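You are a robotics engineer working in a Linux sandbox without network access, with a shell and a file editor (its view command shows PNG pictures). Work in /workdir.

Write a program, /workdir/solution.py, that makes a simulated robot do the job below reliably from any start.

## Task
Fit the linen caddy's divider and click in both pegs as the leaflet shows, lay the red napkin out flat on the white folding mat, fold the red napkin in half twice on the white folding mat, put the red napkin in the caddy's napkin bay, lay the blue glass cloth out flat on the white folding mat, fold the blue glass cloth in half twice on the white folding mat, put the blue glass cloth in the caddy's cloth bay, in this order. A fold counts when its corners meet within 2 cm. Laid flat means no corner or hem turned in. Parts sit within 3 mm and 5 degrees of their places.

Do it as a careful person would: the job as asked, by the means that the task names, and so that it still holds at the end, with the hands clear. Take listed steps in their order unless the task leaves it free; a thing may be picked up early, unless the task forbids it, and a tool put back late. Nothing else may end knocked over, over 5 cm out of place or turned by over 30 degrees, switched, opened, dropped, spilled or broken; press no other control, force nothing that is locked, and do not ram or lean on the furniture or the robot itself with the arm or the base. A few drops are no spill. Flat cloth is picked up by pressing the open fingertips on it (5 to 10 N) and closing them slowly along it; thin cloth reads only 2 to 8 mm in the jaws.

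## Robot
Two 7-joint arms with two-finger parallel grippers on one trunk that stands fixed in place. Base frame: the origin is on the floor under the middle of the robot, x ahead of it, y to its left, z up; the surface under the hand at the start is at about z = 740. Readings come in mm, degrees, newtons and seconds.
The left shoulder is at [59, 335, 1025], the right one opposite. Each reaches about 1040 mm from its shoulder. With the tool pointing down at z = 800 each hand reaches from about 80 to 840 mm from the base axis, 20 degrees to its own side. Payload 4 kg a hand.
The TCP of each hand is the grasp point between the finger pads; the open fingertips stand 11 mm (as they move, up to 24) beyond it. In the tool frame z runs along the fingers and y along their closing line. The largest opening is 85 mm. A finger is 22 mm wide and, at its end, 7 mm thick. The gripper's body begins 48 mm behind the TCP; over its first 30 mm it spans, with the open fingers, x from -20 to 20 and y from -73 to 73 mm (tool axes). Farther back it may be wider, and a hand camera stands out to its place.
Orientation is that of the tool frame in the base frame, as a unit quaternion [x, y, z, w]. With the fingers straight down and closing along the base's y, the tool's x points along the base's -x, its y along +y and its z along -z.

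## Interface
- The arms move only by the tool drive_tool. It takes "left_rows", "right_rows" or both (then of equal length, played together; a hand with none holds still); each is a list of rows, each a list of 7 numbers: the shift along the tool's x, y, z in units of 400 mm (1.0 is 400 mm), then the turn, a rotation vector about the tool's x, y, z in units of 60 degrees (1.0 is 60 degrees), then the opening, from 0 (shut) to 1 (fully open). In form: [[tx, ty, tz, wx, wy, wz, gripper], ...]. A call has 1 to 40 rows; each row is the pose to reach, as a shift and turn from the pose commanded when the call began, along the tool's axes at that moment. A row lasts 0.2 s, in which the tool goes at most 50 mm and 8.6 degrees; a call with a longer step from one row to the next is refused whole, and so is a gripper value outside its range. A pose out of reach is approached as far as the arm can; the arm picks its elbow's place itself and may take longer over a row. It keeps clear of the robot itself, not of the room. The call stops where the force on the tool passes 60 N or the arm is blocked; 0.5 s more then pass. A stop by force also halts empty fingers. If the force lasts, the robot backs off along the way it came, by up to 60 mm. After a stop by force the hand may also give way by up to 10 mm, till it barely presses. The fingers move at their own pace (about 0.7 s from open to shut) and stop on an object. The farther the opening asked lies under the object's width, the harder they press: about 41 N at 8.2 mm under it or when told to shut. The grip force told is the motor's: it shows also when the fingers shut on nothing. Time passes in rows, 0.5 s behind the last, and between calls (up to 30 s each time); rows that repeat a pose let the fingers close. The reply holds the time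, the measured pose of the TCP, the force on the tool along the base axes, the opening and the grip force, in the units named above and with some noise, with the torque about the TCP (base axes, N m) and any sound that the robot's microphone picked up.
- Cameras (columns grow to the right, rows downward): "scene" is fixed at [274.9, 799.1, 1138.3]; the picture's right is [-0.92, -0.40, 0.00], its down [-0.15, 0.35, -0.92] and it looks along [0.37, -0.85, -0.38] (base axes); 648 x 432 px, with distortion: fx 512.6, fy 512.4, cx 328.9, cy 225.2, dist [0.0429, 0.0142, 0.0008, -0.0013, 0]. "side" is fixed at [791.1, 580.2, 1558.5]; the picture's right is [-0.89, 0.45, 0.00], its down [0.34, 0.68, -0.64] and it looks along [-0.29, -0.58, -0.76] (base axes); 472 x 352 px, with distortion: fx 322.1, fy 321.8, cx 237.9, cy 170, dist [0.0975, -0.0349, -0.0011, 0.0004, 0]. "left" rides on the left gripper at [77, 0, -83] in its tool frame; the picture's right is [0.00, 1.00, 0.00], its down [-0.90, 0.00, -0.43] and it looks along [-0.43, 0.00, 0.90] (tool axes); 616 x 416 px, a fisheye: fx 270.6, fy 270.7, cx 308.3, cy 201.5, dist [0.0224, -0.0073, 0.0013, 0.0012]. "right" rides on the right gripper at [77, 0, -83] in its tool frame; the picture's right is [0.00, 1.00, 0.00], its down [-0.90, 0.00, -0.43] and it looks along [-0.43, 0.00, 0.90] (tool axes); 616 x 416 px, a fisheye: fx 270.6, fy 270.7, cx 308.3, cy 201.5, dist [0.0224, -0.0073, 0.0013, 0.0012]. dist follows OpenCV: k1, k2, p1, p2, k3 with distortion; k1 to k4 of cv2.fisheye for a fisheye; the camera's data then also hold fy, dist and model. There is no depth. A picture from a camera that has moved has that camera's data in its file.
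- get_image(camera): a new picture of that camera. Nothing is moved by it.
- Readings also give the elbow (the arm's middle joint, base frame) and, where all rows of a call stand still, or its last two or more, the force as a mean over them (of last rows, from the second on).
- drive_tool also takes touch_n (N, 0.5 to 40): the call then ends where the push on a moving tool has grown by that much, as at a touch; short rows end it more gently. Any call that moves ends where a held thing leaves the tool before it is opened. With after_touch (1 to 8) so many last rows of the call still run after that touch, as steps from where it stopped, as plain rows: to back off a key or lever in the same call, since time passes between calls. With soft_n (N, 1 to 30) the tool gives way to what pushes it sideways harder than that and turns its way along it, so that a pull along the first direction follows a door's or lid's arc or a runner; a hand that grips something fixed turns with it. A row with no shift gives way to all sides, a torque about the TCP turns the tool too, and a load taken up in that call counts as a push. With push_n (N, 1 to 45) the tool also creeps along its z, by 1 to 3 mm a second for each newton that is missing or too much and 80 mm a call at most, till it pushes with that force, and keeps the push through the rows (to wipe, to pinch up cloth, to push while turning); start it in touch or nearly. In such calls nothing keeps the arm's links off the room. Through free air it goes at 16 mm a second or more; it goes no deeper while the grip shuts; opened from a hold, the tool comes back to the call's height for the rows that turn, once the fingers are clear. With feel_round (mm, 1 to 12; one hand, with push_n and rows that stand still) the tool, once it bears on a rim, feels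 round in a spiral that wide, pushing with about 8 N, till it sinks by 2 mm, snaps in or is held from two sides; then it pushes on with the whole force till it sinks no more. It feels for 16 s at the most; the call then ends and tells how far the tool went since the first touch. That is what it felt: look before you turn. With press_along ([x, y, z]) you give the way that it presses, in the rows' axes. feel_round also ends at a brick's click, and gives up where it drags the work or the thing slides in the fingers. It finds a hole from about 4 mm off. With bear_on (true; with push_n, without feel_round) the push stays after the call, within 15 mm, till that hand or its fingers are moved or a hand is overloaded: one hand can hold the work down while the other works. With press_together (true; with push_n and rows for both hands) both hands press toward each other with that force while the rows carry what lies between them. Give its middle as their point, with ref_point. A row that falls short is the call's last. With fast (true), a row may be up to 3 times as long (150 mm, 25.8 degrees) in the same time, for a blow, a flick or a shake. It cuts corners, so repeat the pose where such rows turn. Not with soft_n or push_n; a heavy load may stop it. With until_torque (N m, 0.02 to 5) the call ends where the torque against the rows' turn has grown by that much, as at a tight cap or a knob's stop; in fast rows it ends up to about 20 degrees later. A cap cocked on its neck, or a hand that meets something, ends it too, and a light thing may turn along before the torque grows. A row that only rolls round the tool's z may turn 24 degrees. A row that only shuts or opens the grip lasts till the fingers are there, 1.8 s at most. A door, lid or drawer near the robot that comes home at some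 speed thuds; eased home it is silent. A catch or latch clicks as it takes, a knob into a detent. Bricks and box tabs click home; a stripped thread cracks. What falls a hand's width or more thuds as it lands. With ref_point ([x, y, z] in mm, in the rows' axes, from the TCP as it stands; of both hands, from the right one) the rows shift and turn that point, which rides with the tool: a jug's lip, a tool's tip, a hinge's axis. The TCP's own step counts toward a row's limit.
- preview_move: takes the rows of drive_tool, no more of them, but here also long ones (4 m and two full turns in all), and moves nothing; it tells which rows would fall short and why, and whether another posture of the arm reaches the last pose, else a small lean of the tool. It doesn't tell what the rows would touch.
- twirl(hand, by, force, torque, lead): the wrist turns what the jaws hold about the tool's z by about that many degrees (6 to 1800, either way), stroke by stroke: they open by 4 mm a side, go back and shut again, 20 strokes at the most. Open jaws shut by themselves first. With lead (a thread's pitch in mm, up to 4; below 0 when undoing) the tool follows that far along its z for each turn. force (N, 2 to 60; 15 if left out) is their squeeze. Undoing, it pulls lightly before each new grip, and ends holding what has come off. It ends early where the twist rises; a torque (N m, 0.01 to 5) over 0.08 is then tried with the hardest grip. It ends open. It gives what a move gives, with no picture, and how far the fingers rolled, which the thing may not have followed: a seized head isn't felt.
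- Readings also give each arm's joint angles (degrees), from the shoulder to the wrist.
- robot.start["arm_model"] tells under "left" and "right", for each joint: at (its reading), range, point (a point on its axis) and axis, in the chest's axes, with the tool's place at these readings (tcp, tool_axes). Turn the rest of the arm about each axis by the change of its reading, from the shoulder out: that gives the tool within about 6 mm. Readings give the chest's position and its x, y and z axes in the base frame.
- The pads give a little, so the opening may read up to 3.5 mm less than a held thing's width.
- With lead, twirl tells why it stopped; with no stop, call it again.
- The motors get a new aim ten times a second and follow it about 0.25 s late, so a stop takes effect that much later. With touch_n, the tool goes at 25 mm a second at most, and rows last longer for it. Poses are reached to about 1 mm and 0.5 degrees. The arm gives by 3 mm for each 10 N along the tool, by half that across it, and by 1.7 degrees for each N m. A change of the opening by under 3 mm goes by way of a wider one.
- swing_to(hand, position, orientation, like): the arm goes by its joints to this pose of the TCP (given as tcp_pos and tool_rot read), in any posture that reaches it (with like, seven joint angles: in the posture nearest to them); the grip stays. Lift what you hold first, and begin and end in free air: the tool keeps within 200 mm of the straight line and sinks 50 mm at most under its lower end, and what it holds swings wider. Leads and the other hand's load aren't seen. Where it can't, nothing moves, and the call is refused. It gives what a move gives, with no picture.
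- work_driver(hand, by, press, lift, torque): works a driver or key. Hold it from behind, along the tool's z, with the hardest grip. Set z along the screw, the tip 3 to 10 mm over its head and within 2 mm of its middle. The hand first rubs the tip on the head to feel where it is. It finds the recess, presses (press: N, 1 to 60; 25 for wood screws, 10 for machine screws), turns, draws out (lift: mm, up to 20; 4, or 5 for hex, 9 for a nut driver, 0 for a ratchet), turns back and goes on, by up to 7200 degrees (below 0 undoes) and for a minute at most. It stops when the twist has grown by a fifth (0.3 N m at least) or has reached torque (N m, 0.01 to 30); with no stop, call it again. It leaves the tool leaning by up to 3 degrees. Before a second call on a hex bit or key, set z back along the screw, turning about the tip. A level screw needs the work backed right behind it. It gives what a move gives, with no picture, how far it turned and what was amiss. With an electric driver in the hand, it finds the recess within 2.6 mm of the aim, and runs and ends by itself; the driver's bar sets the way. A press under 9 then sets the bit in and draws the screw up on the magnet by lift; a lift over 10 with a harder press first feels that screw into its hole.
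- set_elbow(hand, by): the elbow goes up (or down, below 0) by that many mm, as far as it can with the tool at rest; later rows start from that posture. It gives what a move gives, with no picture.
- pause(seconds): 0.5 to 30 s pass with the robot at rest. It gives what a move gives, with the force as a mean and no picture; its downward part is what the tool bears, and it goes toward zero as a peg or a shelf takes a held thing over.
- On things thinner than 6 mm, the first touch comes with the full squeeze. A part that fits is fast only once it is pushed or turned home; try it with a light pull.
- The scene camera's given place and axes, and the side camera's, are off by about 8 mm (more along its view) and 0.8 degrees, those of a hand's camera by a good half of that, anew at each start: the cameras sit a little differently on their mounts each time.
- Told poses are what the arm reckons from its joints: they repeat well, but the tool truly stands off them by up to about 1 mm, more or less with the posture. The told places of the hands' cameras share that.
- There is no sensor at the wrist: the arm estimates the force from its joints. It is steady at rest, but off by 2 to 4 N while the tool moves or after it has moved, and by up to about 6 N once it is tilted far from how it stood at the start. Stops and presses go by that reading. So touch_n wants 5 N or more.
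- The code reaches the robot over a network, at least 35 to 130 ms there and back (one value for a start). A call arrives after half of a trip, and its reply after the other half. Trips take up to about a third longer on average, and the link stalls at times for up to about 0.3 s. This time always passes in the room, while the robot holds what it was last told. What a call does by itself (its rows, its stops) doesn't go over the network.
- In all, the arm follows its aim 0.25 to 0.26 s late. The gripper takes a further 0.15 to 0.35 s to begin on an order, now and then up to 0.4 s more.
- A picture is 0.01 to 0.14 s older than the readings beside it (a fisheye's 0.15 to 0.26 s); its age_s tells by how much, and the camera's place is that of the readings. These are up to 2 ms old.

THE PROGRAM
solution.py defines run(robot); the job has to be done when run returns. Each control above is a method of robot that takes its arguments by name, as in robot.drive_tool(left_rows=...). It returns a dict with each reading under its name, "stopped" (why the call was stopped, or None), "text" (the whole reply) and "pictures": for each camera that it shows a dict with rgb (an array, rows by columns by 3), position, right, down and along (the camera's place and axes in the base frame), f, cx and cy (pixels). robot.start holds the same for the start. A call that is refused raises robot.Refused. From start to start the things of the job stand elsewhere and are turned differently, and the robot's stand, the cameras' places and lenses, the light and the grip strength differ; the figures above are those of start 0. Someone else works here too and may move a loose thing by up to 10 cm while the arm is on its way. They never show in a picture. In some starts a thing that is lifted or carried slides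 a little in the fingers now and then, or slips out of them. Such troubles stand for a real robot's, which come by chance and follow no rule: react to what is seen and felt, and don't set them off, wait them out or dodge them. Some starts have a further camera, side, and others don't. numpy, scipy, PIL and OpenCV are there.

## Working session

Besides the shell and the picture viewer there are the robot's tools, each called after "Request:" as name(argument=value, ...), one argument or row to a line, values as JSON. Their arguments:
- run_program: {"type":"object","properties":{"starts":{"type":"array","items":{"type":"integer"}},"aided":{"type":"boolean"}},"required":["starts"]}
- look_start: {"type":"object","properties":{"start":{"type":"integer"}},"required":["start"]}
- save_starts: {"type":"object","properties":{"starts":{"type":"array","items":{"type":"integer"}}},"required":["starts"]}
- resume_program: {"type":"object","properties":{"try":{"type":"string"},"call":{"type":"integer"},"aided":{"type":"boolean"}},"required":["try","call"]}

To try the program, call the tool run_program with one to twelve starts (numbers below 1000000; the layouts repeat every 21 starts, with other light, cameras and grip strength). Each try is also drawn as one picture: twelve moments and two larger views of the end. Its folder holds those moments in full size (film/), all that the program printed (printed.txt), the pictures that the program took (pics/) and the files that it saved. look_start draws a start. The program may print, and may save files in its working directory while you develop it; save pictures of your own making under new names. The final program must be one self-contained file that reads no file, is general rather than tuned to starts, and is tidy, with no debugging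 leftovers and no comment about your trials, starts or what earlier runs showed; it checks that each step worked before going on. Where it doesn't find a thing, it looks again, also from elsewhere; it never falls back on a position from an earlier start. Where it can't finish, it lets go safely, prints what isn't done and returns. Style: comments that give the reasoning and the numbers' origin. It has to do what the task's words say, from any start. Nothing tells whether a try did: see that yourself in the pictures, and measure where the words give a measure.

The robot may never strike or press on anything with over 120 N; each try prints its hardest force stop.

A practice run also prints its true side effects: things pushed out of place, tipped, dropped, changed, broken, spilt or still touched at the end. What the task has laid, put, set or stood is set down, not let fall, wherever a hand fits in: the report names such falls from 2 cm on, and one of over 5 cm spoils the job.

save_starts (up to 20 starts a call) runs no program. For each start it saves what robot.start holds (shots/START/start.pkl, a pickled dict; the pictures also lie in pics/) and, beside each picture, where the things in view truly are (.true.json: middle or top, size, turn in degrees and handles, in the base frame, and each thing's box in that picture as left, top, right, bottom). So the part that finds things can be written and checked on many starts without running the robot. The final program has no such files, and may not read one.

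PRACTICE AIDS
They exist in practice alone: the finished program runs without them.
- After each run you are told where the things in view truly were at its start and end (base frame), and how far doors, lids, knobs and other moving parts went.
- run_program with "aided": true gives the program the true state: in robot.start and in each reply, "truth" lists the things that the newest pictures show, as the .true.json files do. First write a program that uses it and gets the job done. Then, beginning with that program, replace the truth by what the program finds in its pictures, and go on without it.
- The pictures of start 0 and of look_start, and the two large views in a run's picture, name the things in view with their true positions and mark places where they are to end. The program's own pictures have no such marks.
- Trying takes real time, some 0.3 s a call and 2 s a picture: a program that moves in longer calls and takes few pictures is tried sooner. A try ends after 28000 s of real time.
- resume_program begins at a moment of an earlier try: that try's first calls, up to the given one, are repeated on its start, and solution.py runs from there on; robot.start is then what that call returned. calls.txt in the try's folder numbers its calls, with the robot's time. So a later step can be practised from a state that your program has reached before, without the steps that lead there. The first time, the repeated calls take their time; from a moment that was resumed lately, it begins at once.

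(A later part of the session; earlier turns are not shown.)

View /workdir/view/a.png

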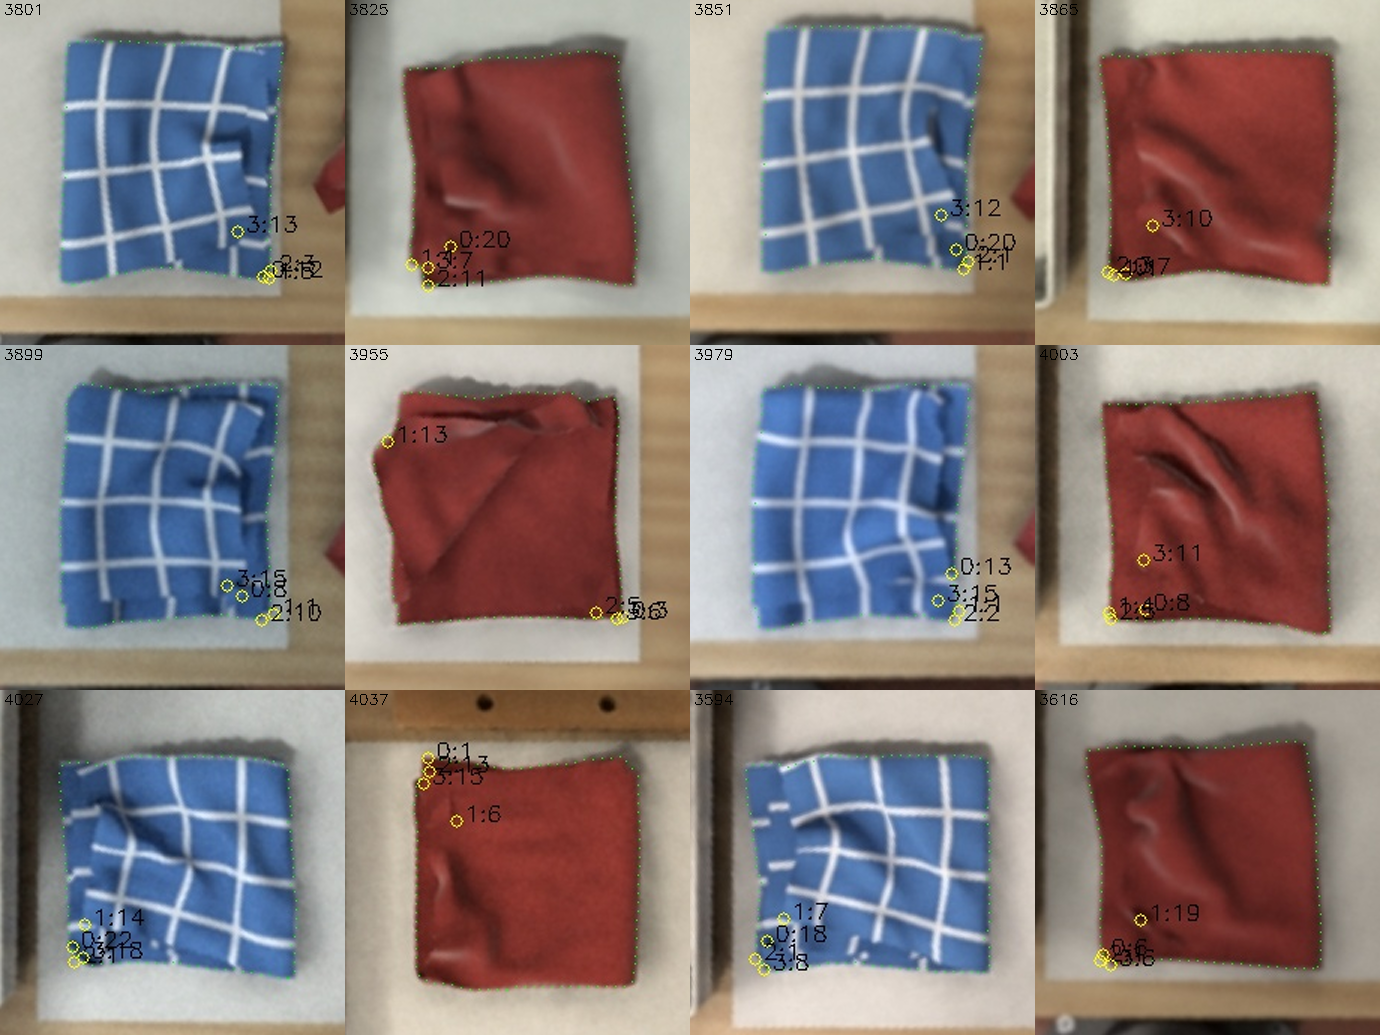

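```bash
cd /workdir; wc -l src/*; cat src/85_fold.py
```

```text
   119 src/10_geometry.py
   385 src/20_motion.py
   172 src/30_eyes.py
   206 src/40_find.py
    96 src/50_bench.py
   105 src/70_outline.py
   278 src/75_hands.py
   119 src/78_touch.py
   415 src/79_parts.py
   296 src/80_cloth.py
   303 src/85_fold.py
    76 src/88_stow.py
    73 src/90_main.py
  2643 total


# ---------------------------------------------------------------- folding
# A corner is named by its `ways`: the outward directions of its two edges, the fold's direction first.

def corner_of(outline, ways):
    """Where the outermost edges within 32 mm of a corner would meet."""
    corner = outline.box[np.argmax(outline.box @ sum(ways))]
    for _ in range(3):
        local = (outline.rim - corner) @ np.transpose(ways)
        corner = corner + sum(way * max(local[(np.abs(local[:, 1 - k] + 16) < 16) & (np.abs(local[:, k]) < 70), k], default=0)
                              for k, way in enumerate(ways))
    return corner


def corner_grip(bench, outline, ways, width, pitch):
    """A pinch on a corner, along its diagonal. The inner finger must stand still, else it drags the whole cloth."""
    corner, inward = corner_of(outline, ways), -unit(sum(ways))
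    near = outline.rim[length(np.cross(outline.rim - corner, inward)) < 11]
    tip = corner + min((near - corner) @ inward, default=0) * inward
    grips = [edge_grip(bench, tip, inward, width - nearer, 9 - nearer, (width - nearer) * np.radians(pitch)) for nearer in range(0, 17, 2)]
    return next((grip for grip in grips if grip.sweep == grip.width), grips[0])


def peeling_course(bench, grip, roll):
    """A pinch on two layers, and a lift that bares the mat below them. Only upright does it catch the lower one."""
    return [pinch_station(bench, grip._replace(care=0.6)),
            Station([at(anchor(grip) + 30 * grip.inward, MAT_TOP + 40)], grip.inward, -8, 0.29, 0, roll)]


def peel(bench, colour, hand, grip, poses):
    """Carry out a peeling course. Returns what pinch() does, or None if a layer stayed behind and the other was laid back."""
    bot = bench.bot
    deeper = pinch(bench, {hand: grip}, poses, P['press2'])
    bot.go({hand: poses[hand][1:2]}, step=25, rest=2)
    below = grip.edge + grid(np.arange(12, 29, 2), np.arange(-4, 5, 2)) @ np.array([grip.inward, np.cross(UP, grip.inward)])
    cam = bench.eyes.look(hand)
    seen = shown(cam, colour, below)
    print('  left behind? %.2f of %d' % ((seen > 0.5).mean(), np.isfinite(seen).sum()), (seen.reshape(9, 5) > 0.5).sum(1), in_jaws(bench, [hand]))  #DEV
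    cv2.imwrite('behind%03d.jpg' % bot.state['time_s'], cam['rgb'][..., ::-1])  #DEV
    if (seen > 0.5).mean() < 0.12:
        return deeper
    place, axes, _ = poses[hand][0]
    place = place + (grip.sweep - grip.width / 2 + deeper[hand]) * grip.inward
    bot.go({hand: [(place + 20 * UP + 10 * grip.inward, axes, None), (place + 7 * UP, axes, None)]}, step=25, rest=1)
    release(bench, {hand: -grip.inward}, wipe=10)
    return None


def folding_course(grip, end, way, roll):
    """From above a pinch over to `end`, where the corner points along `way`."""
    start, swing = at(anchor(grip), MAT_TOP), wrap(bearing(way) - bearing(grip.inward))
    # The arc stays a tenth inside the half circle about the crease, so the lower half isn't lifted.
    return [Station([start + (end - start) * s + np.sin(np.pi * s) ** 0.8 * 0.45 * length(end - start) * UP],
                    turn(UP, s * swing) @ grip.inward, 20 * s * s - 3, 0.29, 0, roll)
            for s in np.arange(1, 8) / 8] + [release_station(end, way, 20, wipe=10)._replace(roll=roll * (abs(roll) > 12) / 2)]


def halved(outline, way):
    """The outline that a fold along this way should leave. The crease takes 15 mm."""
    side = np.cross(UP, way)
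    ring = [corner_of(outline, (way, sign * side)) for sign in (1, -1)]
    ring += [(corner_of(outline, (way, sign * side)) + corner_of(outline, (-way, sign * side))) / 2 + 7 * way for sign in (-1, 1)]
    return Outline(np.concatenate([np.linspace(ring[k - 1], ring[k], 100, endpoint=False) for k in range(4)]), True)


def fold_options(bench, outline, way, side, second, wider=0, enough=0):
    """The ways to share a fold between the hands, as (cost, grips, poses, ways at the end), until one costs less than `enough`.

    The first grip is the one toward `side`, which for the second fold is the open side."""
    sides = np.outer((1, -1), side)
    pinches, spares, (ahead, aside) = P['second'] if second else P['first']
    grips = [corner_grip(bench, outline, (-way, each), width + more, pitch) for each, (width, pitch), more in zip(sides, pinches, (wider, 0))]
    ways = unit(way + sides)
    # What lies outside the inner finger is tucked up in the jaws, and comes down again when they open.
    tucks = [grip.width - grip.outside - spare for grip, spare in zip(grips, spares)]
    ends = np.array([corner_of(outline, (way, each)) for each in sides]) - np.array(tucks)[:, None] * ways + ahead * way + aside * side
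    # The cloth between the hands doesn't stretch.
    excess = unit(ends[1] - ends[0]) * max(length(ends[1] - ends[0]) - length(anchor(grips[1]) - anchor(grips[0])) - 8, 0)
    ends += np.outer((0, -1) if second else (0.5, -0.5), excess)
    options = []
    # Half a cloth apart, the hands are too wide to stand upright. They roll away from each other, or one gives way.
    for *rolls, room in ((12, 12, 28), (22, 22, 23), (36, 0, 22), (0, 36, 22), (48, -12, 18), (32, 32, 16)) if second else ((0, 0, 28),):
        rolls = rolls * np.cross(way, sides)[:, 2]
        courses = [[pinch_station(bench, grip)] + folding_course(grip, at(end, MAT_TOP + (P['level2'] if second else P['level1'])), along, rolled)
                   for grip, end, along, rolled in zip(grips, ends, ways, rolls)]
        if second:
            # The open corner is taken first. Beside the crease one layer brings the other along, so that hand may lean.
            peeling = peeling_course(bench, grips[0], rolls[0] + 6 * np.cross(way, side)[2])
            courses[0][:2] = peeling + peeling[1:]
            courses[1][0] = courses[1][0]._replace(care=0.03)
        for hands in itertools.permutations(HANDS):
            taken = dict(zip(hands, grips))
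            if (taken['left'].edge - taken['right'].edge)[1] > -60:
                cost, poses = plan(bench, dict(zip(hands, courses)), facing_away(taken) if second else None, room=room)
                if second and poses:
                    place, axes, _ = poses[hands[1]][0]
                    place = place - 70 * side + 25 * UP
                    poses[hands[1]].insert(0, (place, bench.bot.arm[hands[1]].eased([place, place + 48 * UP], axes), None))
                # A fold needs the whole sweep, to catch every layer and to keep the cloth in its place.
                options.append((cost + 28 - room + 0.3 * np.abs(rolls).max() + 30 * sum(grip.sweep < grip.width for grip in grips), taken, poses, dict(zip(hands, ways))))
        if min(option[0] for option in options) < enough:
            break
    return options


def fold(bench, colour, outline, way, side, second, wider=0):
    """Carry two corners over to the other two. The result is False if a layer stayed behind and nothing was folded."""
    bot, options = bench.bot, fold_options(bench, outline, way, side, second, wider, 30)
    print('  fold options', [(np.round(o[0]).item(), ''.join(h[0] for h in o[1])) for o in options], round(bearing(way)))  #DEV
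    _, grips, poses, ways = first_in_reach(bench, options, 300)
    mark(bench, 'fold', list(grips.values()), [g.sweep for g in grips.values()])  #DEV
    layers(bench, grips, way)  #DEV
    if second:
        one, other = grips
        deeper = peel(bench, colour, one, grips[one], poses)
        if deeper is None:
            return False
        deeper.update(pinch(bench, {other: grips[other]}, {other: poses[other][1:]}))
    else:
        deeper = pinch(bench, grips, poses)
    bot.go({h: [(place - deeper[h] * ways[h], axes, None) for place, axes, _ in poses[h][1 + second:]] for h in grips}, step=25, rest=1)
    print('  over pitch %s lean %s' % ([round(np.degrees(np.arcsin(-bot.axes(h)[:, 2] @ ways[h]))) for h in grips], [round(lean_of(bot.axes(h))) for h in grips]), in_jaws(bench, grips))  #DEV
    stack(bench, 'held')  #DEV
    release(bench, ways, wipe=10)
    stack(bench, 'laid')  #DEV
    return True


def second_way(bench, outline, first):
    """The easier direction for the second fold, as (cost, way)."""
    ways = []
    # After a fold toward the right, the crease faces the caddy and the cloth needn't be turned round.
    for sign, extra in ((-1, 0), (1, 25)):
        way = sign * bench.mat_axes[:, 1]
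        ways.append((extra + min(option[0] for option in fold_options(bench, outline, way, first, True, enough=60)), way))
        print('   ways', round(bearing(first)), round(bearing(way)), np.round(ways[-1][0]))  #DEV
        if ways[0][0] < 70:
            break
    return min(ways, key=lambda way: way[0])


def fold_ways(bench, outline):
    """The directions of the two folds that the arms find easiest. Toward the robot, the corners end away from the holder."""
    x, y = bench.mat_axes.T[:2]
    plans = []
    for first, extra in ((-x, 0), (x, 15)):
        cost, second = second_way(bench, halved(outline, first), first)
        plans.append((cost + extra + min(option[0] for option in fold_options(bench, outline, first, y, False)), first, second))
        if plans[0][0] < 105:
            break
    return min(plans, key=lambda plan: plan[0])[1:]


def turn_down(bench, corners, layers):
    """Smooth the tips of some corners, given as (place, ways), of a cloth with so many layers."""
    smooth(bench, [(corner - 64 * unit(sum(ways)), unit(sum(ways))) for corner, ways in corners], layers)


def edges_at(cam, colour, corner, ways):
    """How far out each of a corner's two edges lies, along its last 45 mm."""
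    steps = np.arange(-70, 35, 0.5)
    patch = np.nan_to_num(shown(cam, colour, corner + steps[:, None, None] * ways[0] + steps[:, None] * ways[1]), nan=1) > 0.5
    patch = cv2.morphologyEx(patch.astype(np.uint8), cv2.MORPH_CLOSE, cv2.getStructuringElement(cv2.MORPH_ELLIPSE, (25, 25)))
    return np.array([each[steps > -32][:, (steps > -45) & (steps < -5)].sum(0) / 2 - 32 for each in (patch, patch.T)])


def draw_out(bench, colour, corner, ways, short, unsure=False):
    """Draw the upper layers out at a corner, along those of its ways where they may be short. Tells if they got there.

    The layers look alike, but the outline starts to follow the finger when the upper ones reach it.
    If it is `unsure` whether they stick out instead, they are first pushed in as long as it follows."""
    bot, outward, options = bench.bot, unit(sum(ways)), []
    point = corner - (48 + 10 * unsure) * ways[0] - (40 + 8 * unsure) * ways[1]
    point = at(point, bench.floor(point) + 3)
    for hand, veer in itertools.product(HANDS, (0, -45, 45, -90, 90)):
        # The camera stands over the corner.
        station = Station([point, point + 30 * outward], turn(UP, veer - 90) @ outward, 0, 0.6, 2, 0, 0.02)
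        cost, poses = plan(bench, {hand: [station]}, {hand: (1,)})
        options.append((cost + 0.003 * veer ** 2, hand, poses[hand][0][1], veer))
    cost, hand, axes, veer = min(options, key=lambda option: option[0])
    if cost > 150:
        raise Unreached('no fingertip gets there')

    def slide(path):
        bot.drive({hand: [(each, axes, 0) for each in path]}, push_n=FINGER_PUSH)
        cam = bench.eyes.look(hand)
        cv2.imwrite('draw%04d.jpg' % (10 * bot.state['time_s']), cam['rgb'][..., ::-1])  #DEV
        return edges_at(cam, colour, corner, ways)

    place, proud = touching(point, axes), short & unsure
    approach(bench, {hand: (place, axes)})
    edges = slide([place + rise * UP for rise in (16, 7, 7, 7, 7)])
    for _ in range(6):
        if proud.any():
            before, edges = edges, slide([bot.place(hand) - step * proud @ np.array(ways) for step in (4, 7, 7)])
            proud = proud & (np.percentile(before, 85, axis=1) - np.percentile(edges, 85, axis=1) > 3)
            stack(bench, 'push %s%d %s shrunk %s' % (hand[0], veer, ((bot.place(hand) - place) @ np.transpose(ways)).round(), np.percentile(before, 85, axis=1) - np.percentile(edges, 85, axis=1)))  #DEV
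    first = edges
    for _ in range(13 + 4 * unsure):
        if short.any():
            before, edges = edges, slide([bot.place(hand) + step * short @ np.array(ways) for step in (2, 3.5, 3.5)])
            # The lower layers creep along too, but by a quarter of the finger's way at the most.
            lately, wholly = (ndimage.median_filter(edges - then, (1, 15)).max(1) for then in (before, first))
            short = short & (lately < 2.4) & (wholly < 4.4)
            stack(bench, 'draw %s%d %s z%.1f grown %s %s' % (hand[0], veer, ((bot.place(hand) - place) @ np.transpose(ways)).round(), (bot.place(hand) - place)[2], wholly, lately))  #DEV
    lift_off(bench, [hand])
    stack(bench, 'drawn')  #DEV
    return not short.any()


def overhangs(bench, colour, bases, tag):
    """The outline, and how far it has grown past the lower layer's corners, given as (place, ways), along each of their ways."""
    outline = see_cloth(bench, colour, np.mean([base - 70 * sum(ways) for base, ways in bases], 0))
    report(bench, tag, outline)  #DEV
    overs = np.array([np.array(ways) @ (corner_of(outline, ways) - base) for base, ways in bases])
    print('   overs', overs.round().tolist())  #DEV
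    if overs.max() > 45 or overs.min() < -15:
        raise Setback('the cloth has shifted')
    return outline, overs


def align(bench, colour, bases):
    """Bring the upper half's corners over the lower half's. Returns the outline and the most that it still sticks out."""
    outline, overs = overhangs(bench, colour, bases, 'ONCE')
    for _ in range(2):
        # What the upper half sticks out at one end, it falls short at the other. It is wanted 5 mm toward
        # the first end, since it gains that much at the other on the inside of the second crease.
        excess = overs[0, 1] - overs[1, 1] - 5
        aside = excess * (abs(excess) > 6) * bases[0][1][1]
        # Pushed toward the crease, the cloth springs back by about 4 mm.
        shifts = [-aside - over[0] * (over[0] > 9) * ways[0] for over, (_, ways) in zip(overs, bases)]
        if length(np.array(shifts)).max() < 4:
            break
        nudge(bench, [(at(corner_of(outline, ways) - 34 * sum(ways), MAT_TOP), shift) for (_, ways), shift in zip(bases, shifts)
                      if length(shift) > 4], bases[0][1][0], FINGER_PUSH)
        outline, overs = overhangs(bench, colour, bases, 'ONCE')
    if overs[:, 0].min() < 3:
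        for (base, ways), over in zip(bases, overs):
            if over[0] < 3 and not draw_out(bench, colour, base, ways, np.array([True, False])):
                raise Setback('a corner has fallen short')
        outline, overs = overhangs(bench, colour, bases, 'ONCE')
    return outline, overs.max()


def diagonal(bench, outline, ways, veer):
    """The line to stroke along, from the closed corner to the open one. All four layers are equally long on it."""
    closed, corner = corner_of(outline, (-ways[0], -ways[1])), corner_of(outline, ways)
    # The top layer has the longest way round the last crease, so the stroke veers off from that. It ends before
    # the tips, which would wrap round the finger.
    tip = corner - P['stop'] * unit(sum(ways)) + veer * unit(ways[0] - ways[1])
    return at(closed, bench.floor(outline.middle) + 4), at(tip, bench.floor(outline.middle) + 4)


def align_four(bench, colour, base, ways):
    """Bring the upper two of four layers over the lower two's corner `base`. Returns the outline."""
    outline, veer = overhangs(bench, colour, [(base, ways)], 'TWICE')[0], P['veer']
    for _ in range(2):
        try:
            stroke(bench, *diagonal(bench, outline, ways, veer))
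        except Unreached:
            turn_down(bench, [(base, ways)], 4)
        outline, (over,) = overhangs(bench, colour, [(base, ways)], 'TWICE')
        veer = np.clip(P['veer'] + 0.7 * (over[1] - over[0]), -5, 25)
    for _ in range(2):
        # A curled tip lies some millimetres inside the outline, so that may stick out a little.
        proud = over > (13, 11)
        if proud.any():
            nudge(bench, [(at(base - 30 * sum(ways), MAT_TOP + 3), -((over - 3) * proud) @ np.array(ways))], ways[0], FINGER_PUSH)
            outline, (over,) = overhangs(bench, colour, [(base, ways)], 'TWICE')
    if np.any(over < 5):
        reached = draw_out(bench, colour, base, ways, over < 5)
        outline, (over,) = overhangs(bench, colour, [(base, ways)], 'TWICE')
        if not reached:
            raise Setback('a corner has fallen short')
    if over.max() > 22 or not is_quarter(outline, colour):
        raise Setback("the corners of the second fold don't meet")
    return outline


def is_quarter(outline, colour):
    """Whether an outline is that of the cloth folded twice: its creases add a little to a quarter."""
    return 0.2 < outline.area / CLOTH_SIDES[colour].prod() < 0.33 and length(outline.box - np.roll(outline.box, 1, 0)).max() < 205


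def fold_twice(bench, colour, outline):
    """Returns the folded cloth's outline and the ways of its open corner."""
    first, second = fold_ways(bench, outline)
    bases = [(corner_of(outline, ways), ways) for ways in ((first, second), (first, -second))]
    fold(bench, colour, outline, first, second, False)
    for attempt in range(3):
        turn_down(bench, bases[attempt > 0:], 2)
        stack(bench, 'smoothed')  #DEV
        outline, apart = align(bench, colour, bases)
        checkpoint(bench, 'once')  #DEV
        if apart > 25 or not 0.44 < outline.area / CLOTH_SIDES[colour].prod() < 0.6:
            raise Setback("the corners of the first fold don't meet")
        second = second_way(bench, outline, first)[1]
        ways = second, first
        base = corner_of(outline, ways)
        if fold(bench, colour, outline, second, first, True, 9 * attempt):
            return align_four(bench, colour, base, ways), ways
    raise Setback('the fingers catch only one layer')
```

```bash
cd /workdir; cat src/78_touch.py src/88_stow.py src/90_main.py
```

```text
# ---------------------------------------------------------------- fingertip work

FINGER_PUSH = 7.5  # enough to stand clear of the force reading's 4 N error
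FACE = grid(np.arange(-11, 12, 2), np.arange(-7, 8, 2), TIP)  # the end of the shut fingers, in the tool frame


def share_out(bench, regions, way):
    """Who works on each region (a list of points) with shut fingertips, and with which tool axes.

    Returns turns, each {hand: (index of the region, axes)}. Two hands work at once where they can."""
    def best(shares):
        cost, poses = min((plan(bench, {h: [Station(regions[k], closing, 0, 0.6, 2, 0, 0.02)] for h, k in shares.items()}, room=50)
                           for closing in (way, np.cross(UP, way))), key=lambda option: option[0])
        return cost, poses and {h: (k, poses[h][0][1]) for h, k in shares.items()}

    singles = [min((best({h: k}) for h in HANDS), key=lambda option: option[0]) for k in range(len(regions))]
    print('   share', [round(c) for c, _ in singles])  #DEV
    if max(cost for cost, _ in singles) > 150:
        raise Unreached('no fingertip gets there')
    options = [(sum(cost for cost, _ in singles) + 25, [turn for _, turn in singles])]
    if len(regions) == 2 and length(np.array(regions[0])[:, None] - regions[1]).min() > 170:
        for order in itertools.permutations(range(2)):
            if (regions[order[0]][0] - regions[order[1]][0])[1] > -60:
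                cost, together = best(dict(zip(HANDS, order)))
                options.append((cost, [together]))
    return min(options, key=lambda option: option[0])[1]


def touching(point, axes):
    """The TCP's place at which the shut fingertips stand on a point. Leaning, they touch with one edge."""
    face = FACE @ axes.T
    return point - at(face[face[:, 2] < face[:, 2].min() + LAYER / 2].mean(0), face[:, 2].min())


def approach(bench, poses):
    """Bring shut fingertips 28 mm over where they will touch, above any standing tip. A hand without work is parked."""
    bot = bench.bot
    above = {h: (place + 28 * UP, axes, 0) for h, (place, axes) in poses.items()}
    if all(length(bot.place(h) - above[h][0]) < 110 and np.abs(bot.axes(h) - above[h][1]).max() < 0.1 for h in above):
        bot.go({h: [(at(bot.place(h), above[h][0][2]), None, 0), above[h]] for h in above}, step=32)
    else:
        bot.travel({h: above.get(h) or bot.parked(h) for h in HANDS}, level=860, rest=1)


def lift_off(bench, hands):
    """The first millimetres go slowly: they take off the push, and with it the arm's sideways strain."""
    bot = bench.bot
    bot.drive({h: [(bot.place(h) + rise * UP, bot.axes(h), 0) for rise in (2, 4, 12, 28)] for h in hands})


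def nudge(bench, shifts, way, force):
    """Press a fingertip on the cloth at each point and slide it by its shift.

    The pads grip cloth better than the mat does, and the mat better than cloth, so only the top layer follows."""
    bot = bench.bot
    for turn in share_out(bench, [[point, point + shift] for point, shift in shifts], way):
        poses = {h: (touching(shifts[k][0], axes), axes) for h, (k, axes) in turn.items()}
        approach(bench, poses)
        count = min(2 + int(max(length(shifts[k][1]) for k, _ in turn.values()) / 4), 30)
        before = own_or_none(bench)  #DEV
        bot.drive({h: [(poses[h][0] + rise * UP + share * shifts[k][1], axes, 0)
                       for rise, share in [(16, 0)] + [(7, share) for share in np.r_[[0] * 4, np.linspace(0, 1, count), 1]]]
                   for h, (k, axes) in turn.items()}, push_n=force)
        print('   nudge end', [(h[0], 'z%.1f' % (bot.place(h) - poses[h][0])[2], bot.force(h).round().tolist()) for h in turn])  #DEV
        lift_off(bench, turn)
        moved(bench, before, [shifts[k][1] for k, _ in turn.values()])  #DEV


def stroke_plan(bench, root, tip):
    """The cheapest way for one hand to hold cloth down near `root` and the other to stroke on toward `tip`.

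    Returns its cost, the holding and the stroking hand, their poses, and the stroke's shift."""
    way, options = unit(tip - root), [(np.inf,)]

    def station(tips, lean, veer):
        return Station(tips, turn(UP, -veer) @ way, lean * np.cos(np.radians(veer)), 0.6, 2, lean * np.sin(np.radians(veer)), 0.005)

    # The holding hand leans away, so that the stroking one can be upright. Beside a wall it has to stand farther in.
    for inset, (holder, mover), (back, ahead) in itertools.product((28, 48, 64), itertools.permutations(HANDS), ((-35, 0), (-20, 20))):
        pin, start, end = root + inset * way, root + (inset + 67) * way, tip
        for veers in itertools.product((0, 90), repeat=2) if way[1] * SIDE[mover] > 0 and min(options)[0] > inset - 20 else ():
            cost, poses = plan(bench, {holder: [station([pin], back, veers[0])],
                                       mover: [station([start, (start + end) / 2, end], ahead, veers[1])]}, room=20)
            if poses:
                poses = {h: (touching(point, poses[h][0][1]), poses[h][0][1]) for h, point in ((holder, pin), (mover, start))}
                options.append((cost + 0.6 * ahead + 0.05 * veers[1] + inset - 28, len(options), holder, mover, poses, end - start))
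    cost, *best = min(options)
    print('   stroke options', [round(min(o[0], 999)) for o in options[1:]], best[1:2])  #DEV
    return (cost, *best[1:])


def stroke(bench, root, tip):
    """Stroking away from where all layers are held down draws each of them taut."""
    cost, *best = stroke_plan(bench, root, tip)
    if cost > 150:
        raise Unreached('no fingertip gets there')
    holder, mover, poses, shift = best
    bot, way, count = bench.bot, unit(shift), int(length(shift) / 14) + 1
    apart = {mover: way, holder: -way}
    # The hands turn into their poses, and out of them, 120 mm farther apart.
    above = {h: poses[h][0] + 80 * UP + 60 * apart[h] for h in poses}
    bot.travel({h: (above[h], bot.arm[h].eased([above[h]], poses[h][1]), 0) for h in poses}, level=860)
    bot.go({h: [(place + rise * UP, axes, 0) for rise in (55, 28)] for h, (place, axes) in poses.items()}, step=30, rest=1)
    bot.drive({h: [(place + rise * UP, axes, 0) for rise in (16, 5, 5, 5, 5)] for h, (place, axes) in poses.items()}, push_n=8)
    for _ in range(count):
        bot.drive({h: [(bot.place(h) + share * (h == mover) * shift / count, bot.axes(h), 0) for share in (0.5, 1)]
                   for h in poses}, push_n=8)
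        print(' %.0f/%.0f' % (-bot.force(mover) @ way, bot.force(mover)[2]), end='')  #DEV
        # Sliding takes up to 11 N. More means that a pleat has wrapped round the fingertip and would cling to it.
        if -bot.force(mover) @ way > 13:
            bot.drive({mover: [(bot.place(mover) - back * way + back / 4 * UP, bot.axes(mover), 0) for back in (6, 14)]})
            break
    print('   stroke end', [(h[0], 'z%.1f' % (bot.place(h) - poses[h][0])[2], bot.force(h).round().tolist(), 'tilt%.0f' % angle(bot.axes(h)[:, 2], -UP)) for h in poses], bot.state['stopped'] or '')  #DEV
    # The cloth is held until the stroking fingers have opened and left it.
    for hand in (mover, holder):
        bot.drive({hand: [(bot.place(hand) + rise * UP + off * apart[hand], bot.axes(hand), 8)
                          for rise, off in ((2, 0), (4, 0), (10, 0), (20, 0), (40, 0), (65, 5), (75, 35), (80, 60))]})


# ---------------------------------------------------------------- into the bay

def stowing_course(bench, colour, grip, hang, way):
    """Lift the folded cloth by its closed corner, and draw it along `way`, a diagonal of the bay, so that it trails flat.

    `hang` is its length below the fingertips. All four open corners hang on one line, so they stay together."""
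    start, bay = at(anchor(grip), MAT_TOP), bench.caddy.bay(colour)
    # Stations are told along the pinch's inward way, which points back from the way that the cloth goes.
    swing, entry = wrap(bearing(-way) - bearing(grip.inward)), -np.sqrt(2) * BAY_HALF
    above = bay + (entry - 45) * way + (hang + 50) * UP
    lifted = start + 70 * grip.inward + (hang + 50) * UP
    course = [pinch_station(bench, grip), Station([start + 12 * grip.inward + 70 * UP], grip.inward, -20, 0.29)]
    course += [Station([lifted + share * (above - lifted)], turn(UP, share * swing) @ grip.inward, -15, 0.29) for share in (0, 0.33, 0.67, 1)]
    # The trailing edges have to come 20 mm clear of the walls that they slide over.
    end = entry + P['margin'] + hang
    return course + [Station([bay + along * way + rise * UP], -way, -pitch, 0.6, opening) for along, rise, pitch, opening in (
        (entry - 25, hang + 12, 15, 0), (entry + 60, hang - 10, 15, 0), (end - 50, 90, 15, 0), (end, 40, 8, 0), (end, 13, 8, 16))]


def stow(bench, colour, outline, ways):
    """Put the folded cloth in its bay. Returns the ways of its open corner there."""
    bot, caddy = bench.bot, bench.caddy
    grip = corner_grip(bench, outline, (-ways[0], -ways[1]), *P['cornergrip'])._replace(care=0.1)
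    hang, options = ((outline.rim - anchor(grip)) @ grip.inward).max(), []
    inner = caddy.x * np.sign((caddy.bay('red') + caddy.bay('blue') - 2 * caddy.bay(colour)) @ caddy.x)
    for hand, facing, across, along in itertools.product(HANDS, (1, -1), (1, -1), (1, -1)):
        way = unit(across * caddy.y + along * inner)
        cost, poses = plan(bench, {hand: stowing_course(bench, colour, grip, hang, way)}, {hand: (facing,)})
        # Drawn in over the divider, the cloth might brush what lies in the other bay.
        options.append((cost + 0.05 * angle(way, -grip.inward) + 15 * (along < 0), {hand: grip}, poses, way))
    print('  stow options', [round(o[0]) for o in options], 'hang %.0f' % hang)  #DEV
    _, grips, poses, way = first_in_reach(bench, options)
    mark(bench, 'stow', [grip], [grip.sweep])  #DEV
    hand, = grips
    pinch(bench, grips, poses, 8)
    bot.go({hand: poses[hand][1:6]}, step=28, rest=4)
    stack(bench, 'hanging'); stow_snap(bench, 'hang')  #DEV
    bot.go({hand: poses[hand][6:]}, step=20, rest=2)
    swing = turn(UP, bearing(-way) - bearing(grip.inward)); _L['second'], _L['first'] = (swing @ each for each in ways)  #DEV
    stack(bench, 'down'); stow_snap(bench, 'down')  #DEV
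    bot.drive({hand: [(bot.place(hand) - back * bot.axes(hand)[:, 2], bot.axes(hand), 16) for back in (0, 0.3, 0, 0.3, 4, 12, 24, 40, 70)]})
    return tuple(turn(UP, bearing(-way) - bearing(grip.inward)) @ each for each in ways)


def seen_in_bay(bench, colour):
    """The outline of the folded cloth in its bay. Its raised edges seem to lie up to 15 mm farther out than they do."""
    caddy = bench.caddy
    outline = see_cloth(bench, colour, caddy.bay(colour))
    report(bench, 'STOWED', outline)  #DEV
    if np.abs(caddy.local(outline.rim) - caddy.local(caddy.bay(colour)))[:, :2].max() > BAY_HALF + 15:
        raise Setback('it has not come down inside its bay')
    if not is_quarter(outline, colour):
        raise Setback('it has come unfolded')
    return outline


def settle(bench, colour, ways):
    """Hanging curls the layers apart, so they are stroked together again in the bay."""
    outline = seen_in_bay(bench, colour)
    askew = (bearing(outline.box[1] - outline.box[0]) - bearing(ways[0]) + 45) % 90 - 45
    ways = tuple(turn(UP, askew) @ way for way in ways)
    _L['second'], _L['first'] = ways; stack(bench, 'IN BAY askew %.0f' % askew)  #DEV
    caddy, (root, tip) = bench.caddy, diagonal(bench, outline, ways, P['veer'])
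    # The fingers need 30 mm to the walls.
    for axis in (caddy.x, caddy.y):
        along = (tip - caddy.bay(colour)) @ axis
        tip = tip - np.sign(along) * max(abs(along) + 30 - BAY_HALF, 0) * axis
    try:
        stroke(bench, root, tip)
    except Unreached:
        print('  settle unreached')  #DEV
        return
    stack(bench, 'SETTLED')  #DEV
    seen_in_bay(bench, colour)


# ---------------------------------------------------------------- the job

def carry_over(bench, colour, outline, ways):
    """Stow the folded cloth. It gets another try while it still lies folded on the mat."""
    for attempt in range(3):
        if attempt:
            outline = see_cloth(bench, colour, bench.mat)
            if not is_quarter(outline, colour) or bench.floor(outline.middle) != MAT_TOP:
                break
        try:
            return stow(bench, colour, outline, ways)
        except Setback as trouble:
            print('Carrying the %s cloth: %s.' % (colour, trouble))
            put_down(bench)
    raise Setback('it did not get into its bay')


def put_away(bench, colour):
    """Lay a cloth flat, fold it twice and put it in its bay. Whatever goes wrong, it is laid flat again."""
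    around = bench.on_mat(0, -350)
    for _ in range(8):
        if bench.bot.state['time_s'] > PATIENCE:
            break
        try:
            # The caddy is loose, and the hands work close beside it.
            bench.measure_caddy()
            outline = lay_flat(bench, colour, around)
            checkpoint(bench, 'flat'); cs(bench, 'FLAT')  #DEV
            around = bench.mat
            outline, ways = fold_twice(bench, colour, outline)
            bench.measure_caddy()
            ways = carry_over(bench, colour, outline, ways)
            around = bench.caddy.bay(colour)
            _L['second'], _L['first'] = ways; stack(bench, 'free')  #DEV
            bench.measure_caddy()
            return settle(bench, colour, ways)
        except Setback as trouble:
            print('The %s cloth needs doing again: %s.' % (colour, trouble))
            _L.clear()  #DEV
            put_down(bench)
    raise Setback('too many tries have failed')


def run(robot):
    bench = Bench(robot)
    steps = [('finding the mat and the caddy', bench.survey),
             ('fitting the divider', lambda: fit_divider(bench)),
             ('clicking in the blue peg', lambda: fit_peg_home(bench, 'blue')),
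             ('clicking in the red peg', lambda: fit_peg_home(bench, 'red')),
             ('folding and stowing the napkin', lambda: put_away(bench, 'red')),
             ('folding and stowing the glass cloth', lambda: put_away(bench, 'blue'))]
    while steps:
        try:
            steps[0][1]()
        except (Setback, robot.Refused) as trouble:
            print('Stopped (%s). Not done: %s.' % (trouble, ', '.join(name for name, _ in steps)))
            break
        print('DONE', steps[0][0], bench.bot.state['time_s'])  #DEV
        steps.pop(0)
    stand_clear(bench)


def stand_clear(bench):
    """Let go of whatever is still held, and take both hands away from the work."""
    bot = bench.bot
    try:
        if bench.caddy is not None and any(bot.holding(h) for h in HANDS):
            put_down(bench)
        bot.travel({h: bot.parked(h) for h in HANDS})
    except (Setback, bot.api.Refused) as trouble:
        print('The hands could not be parked: %s.' % trouble)
```

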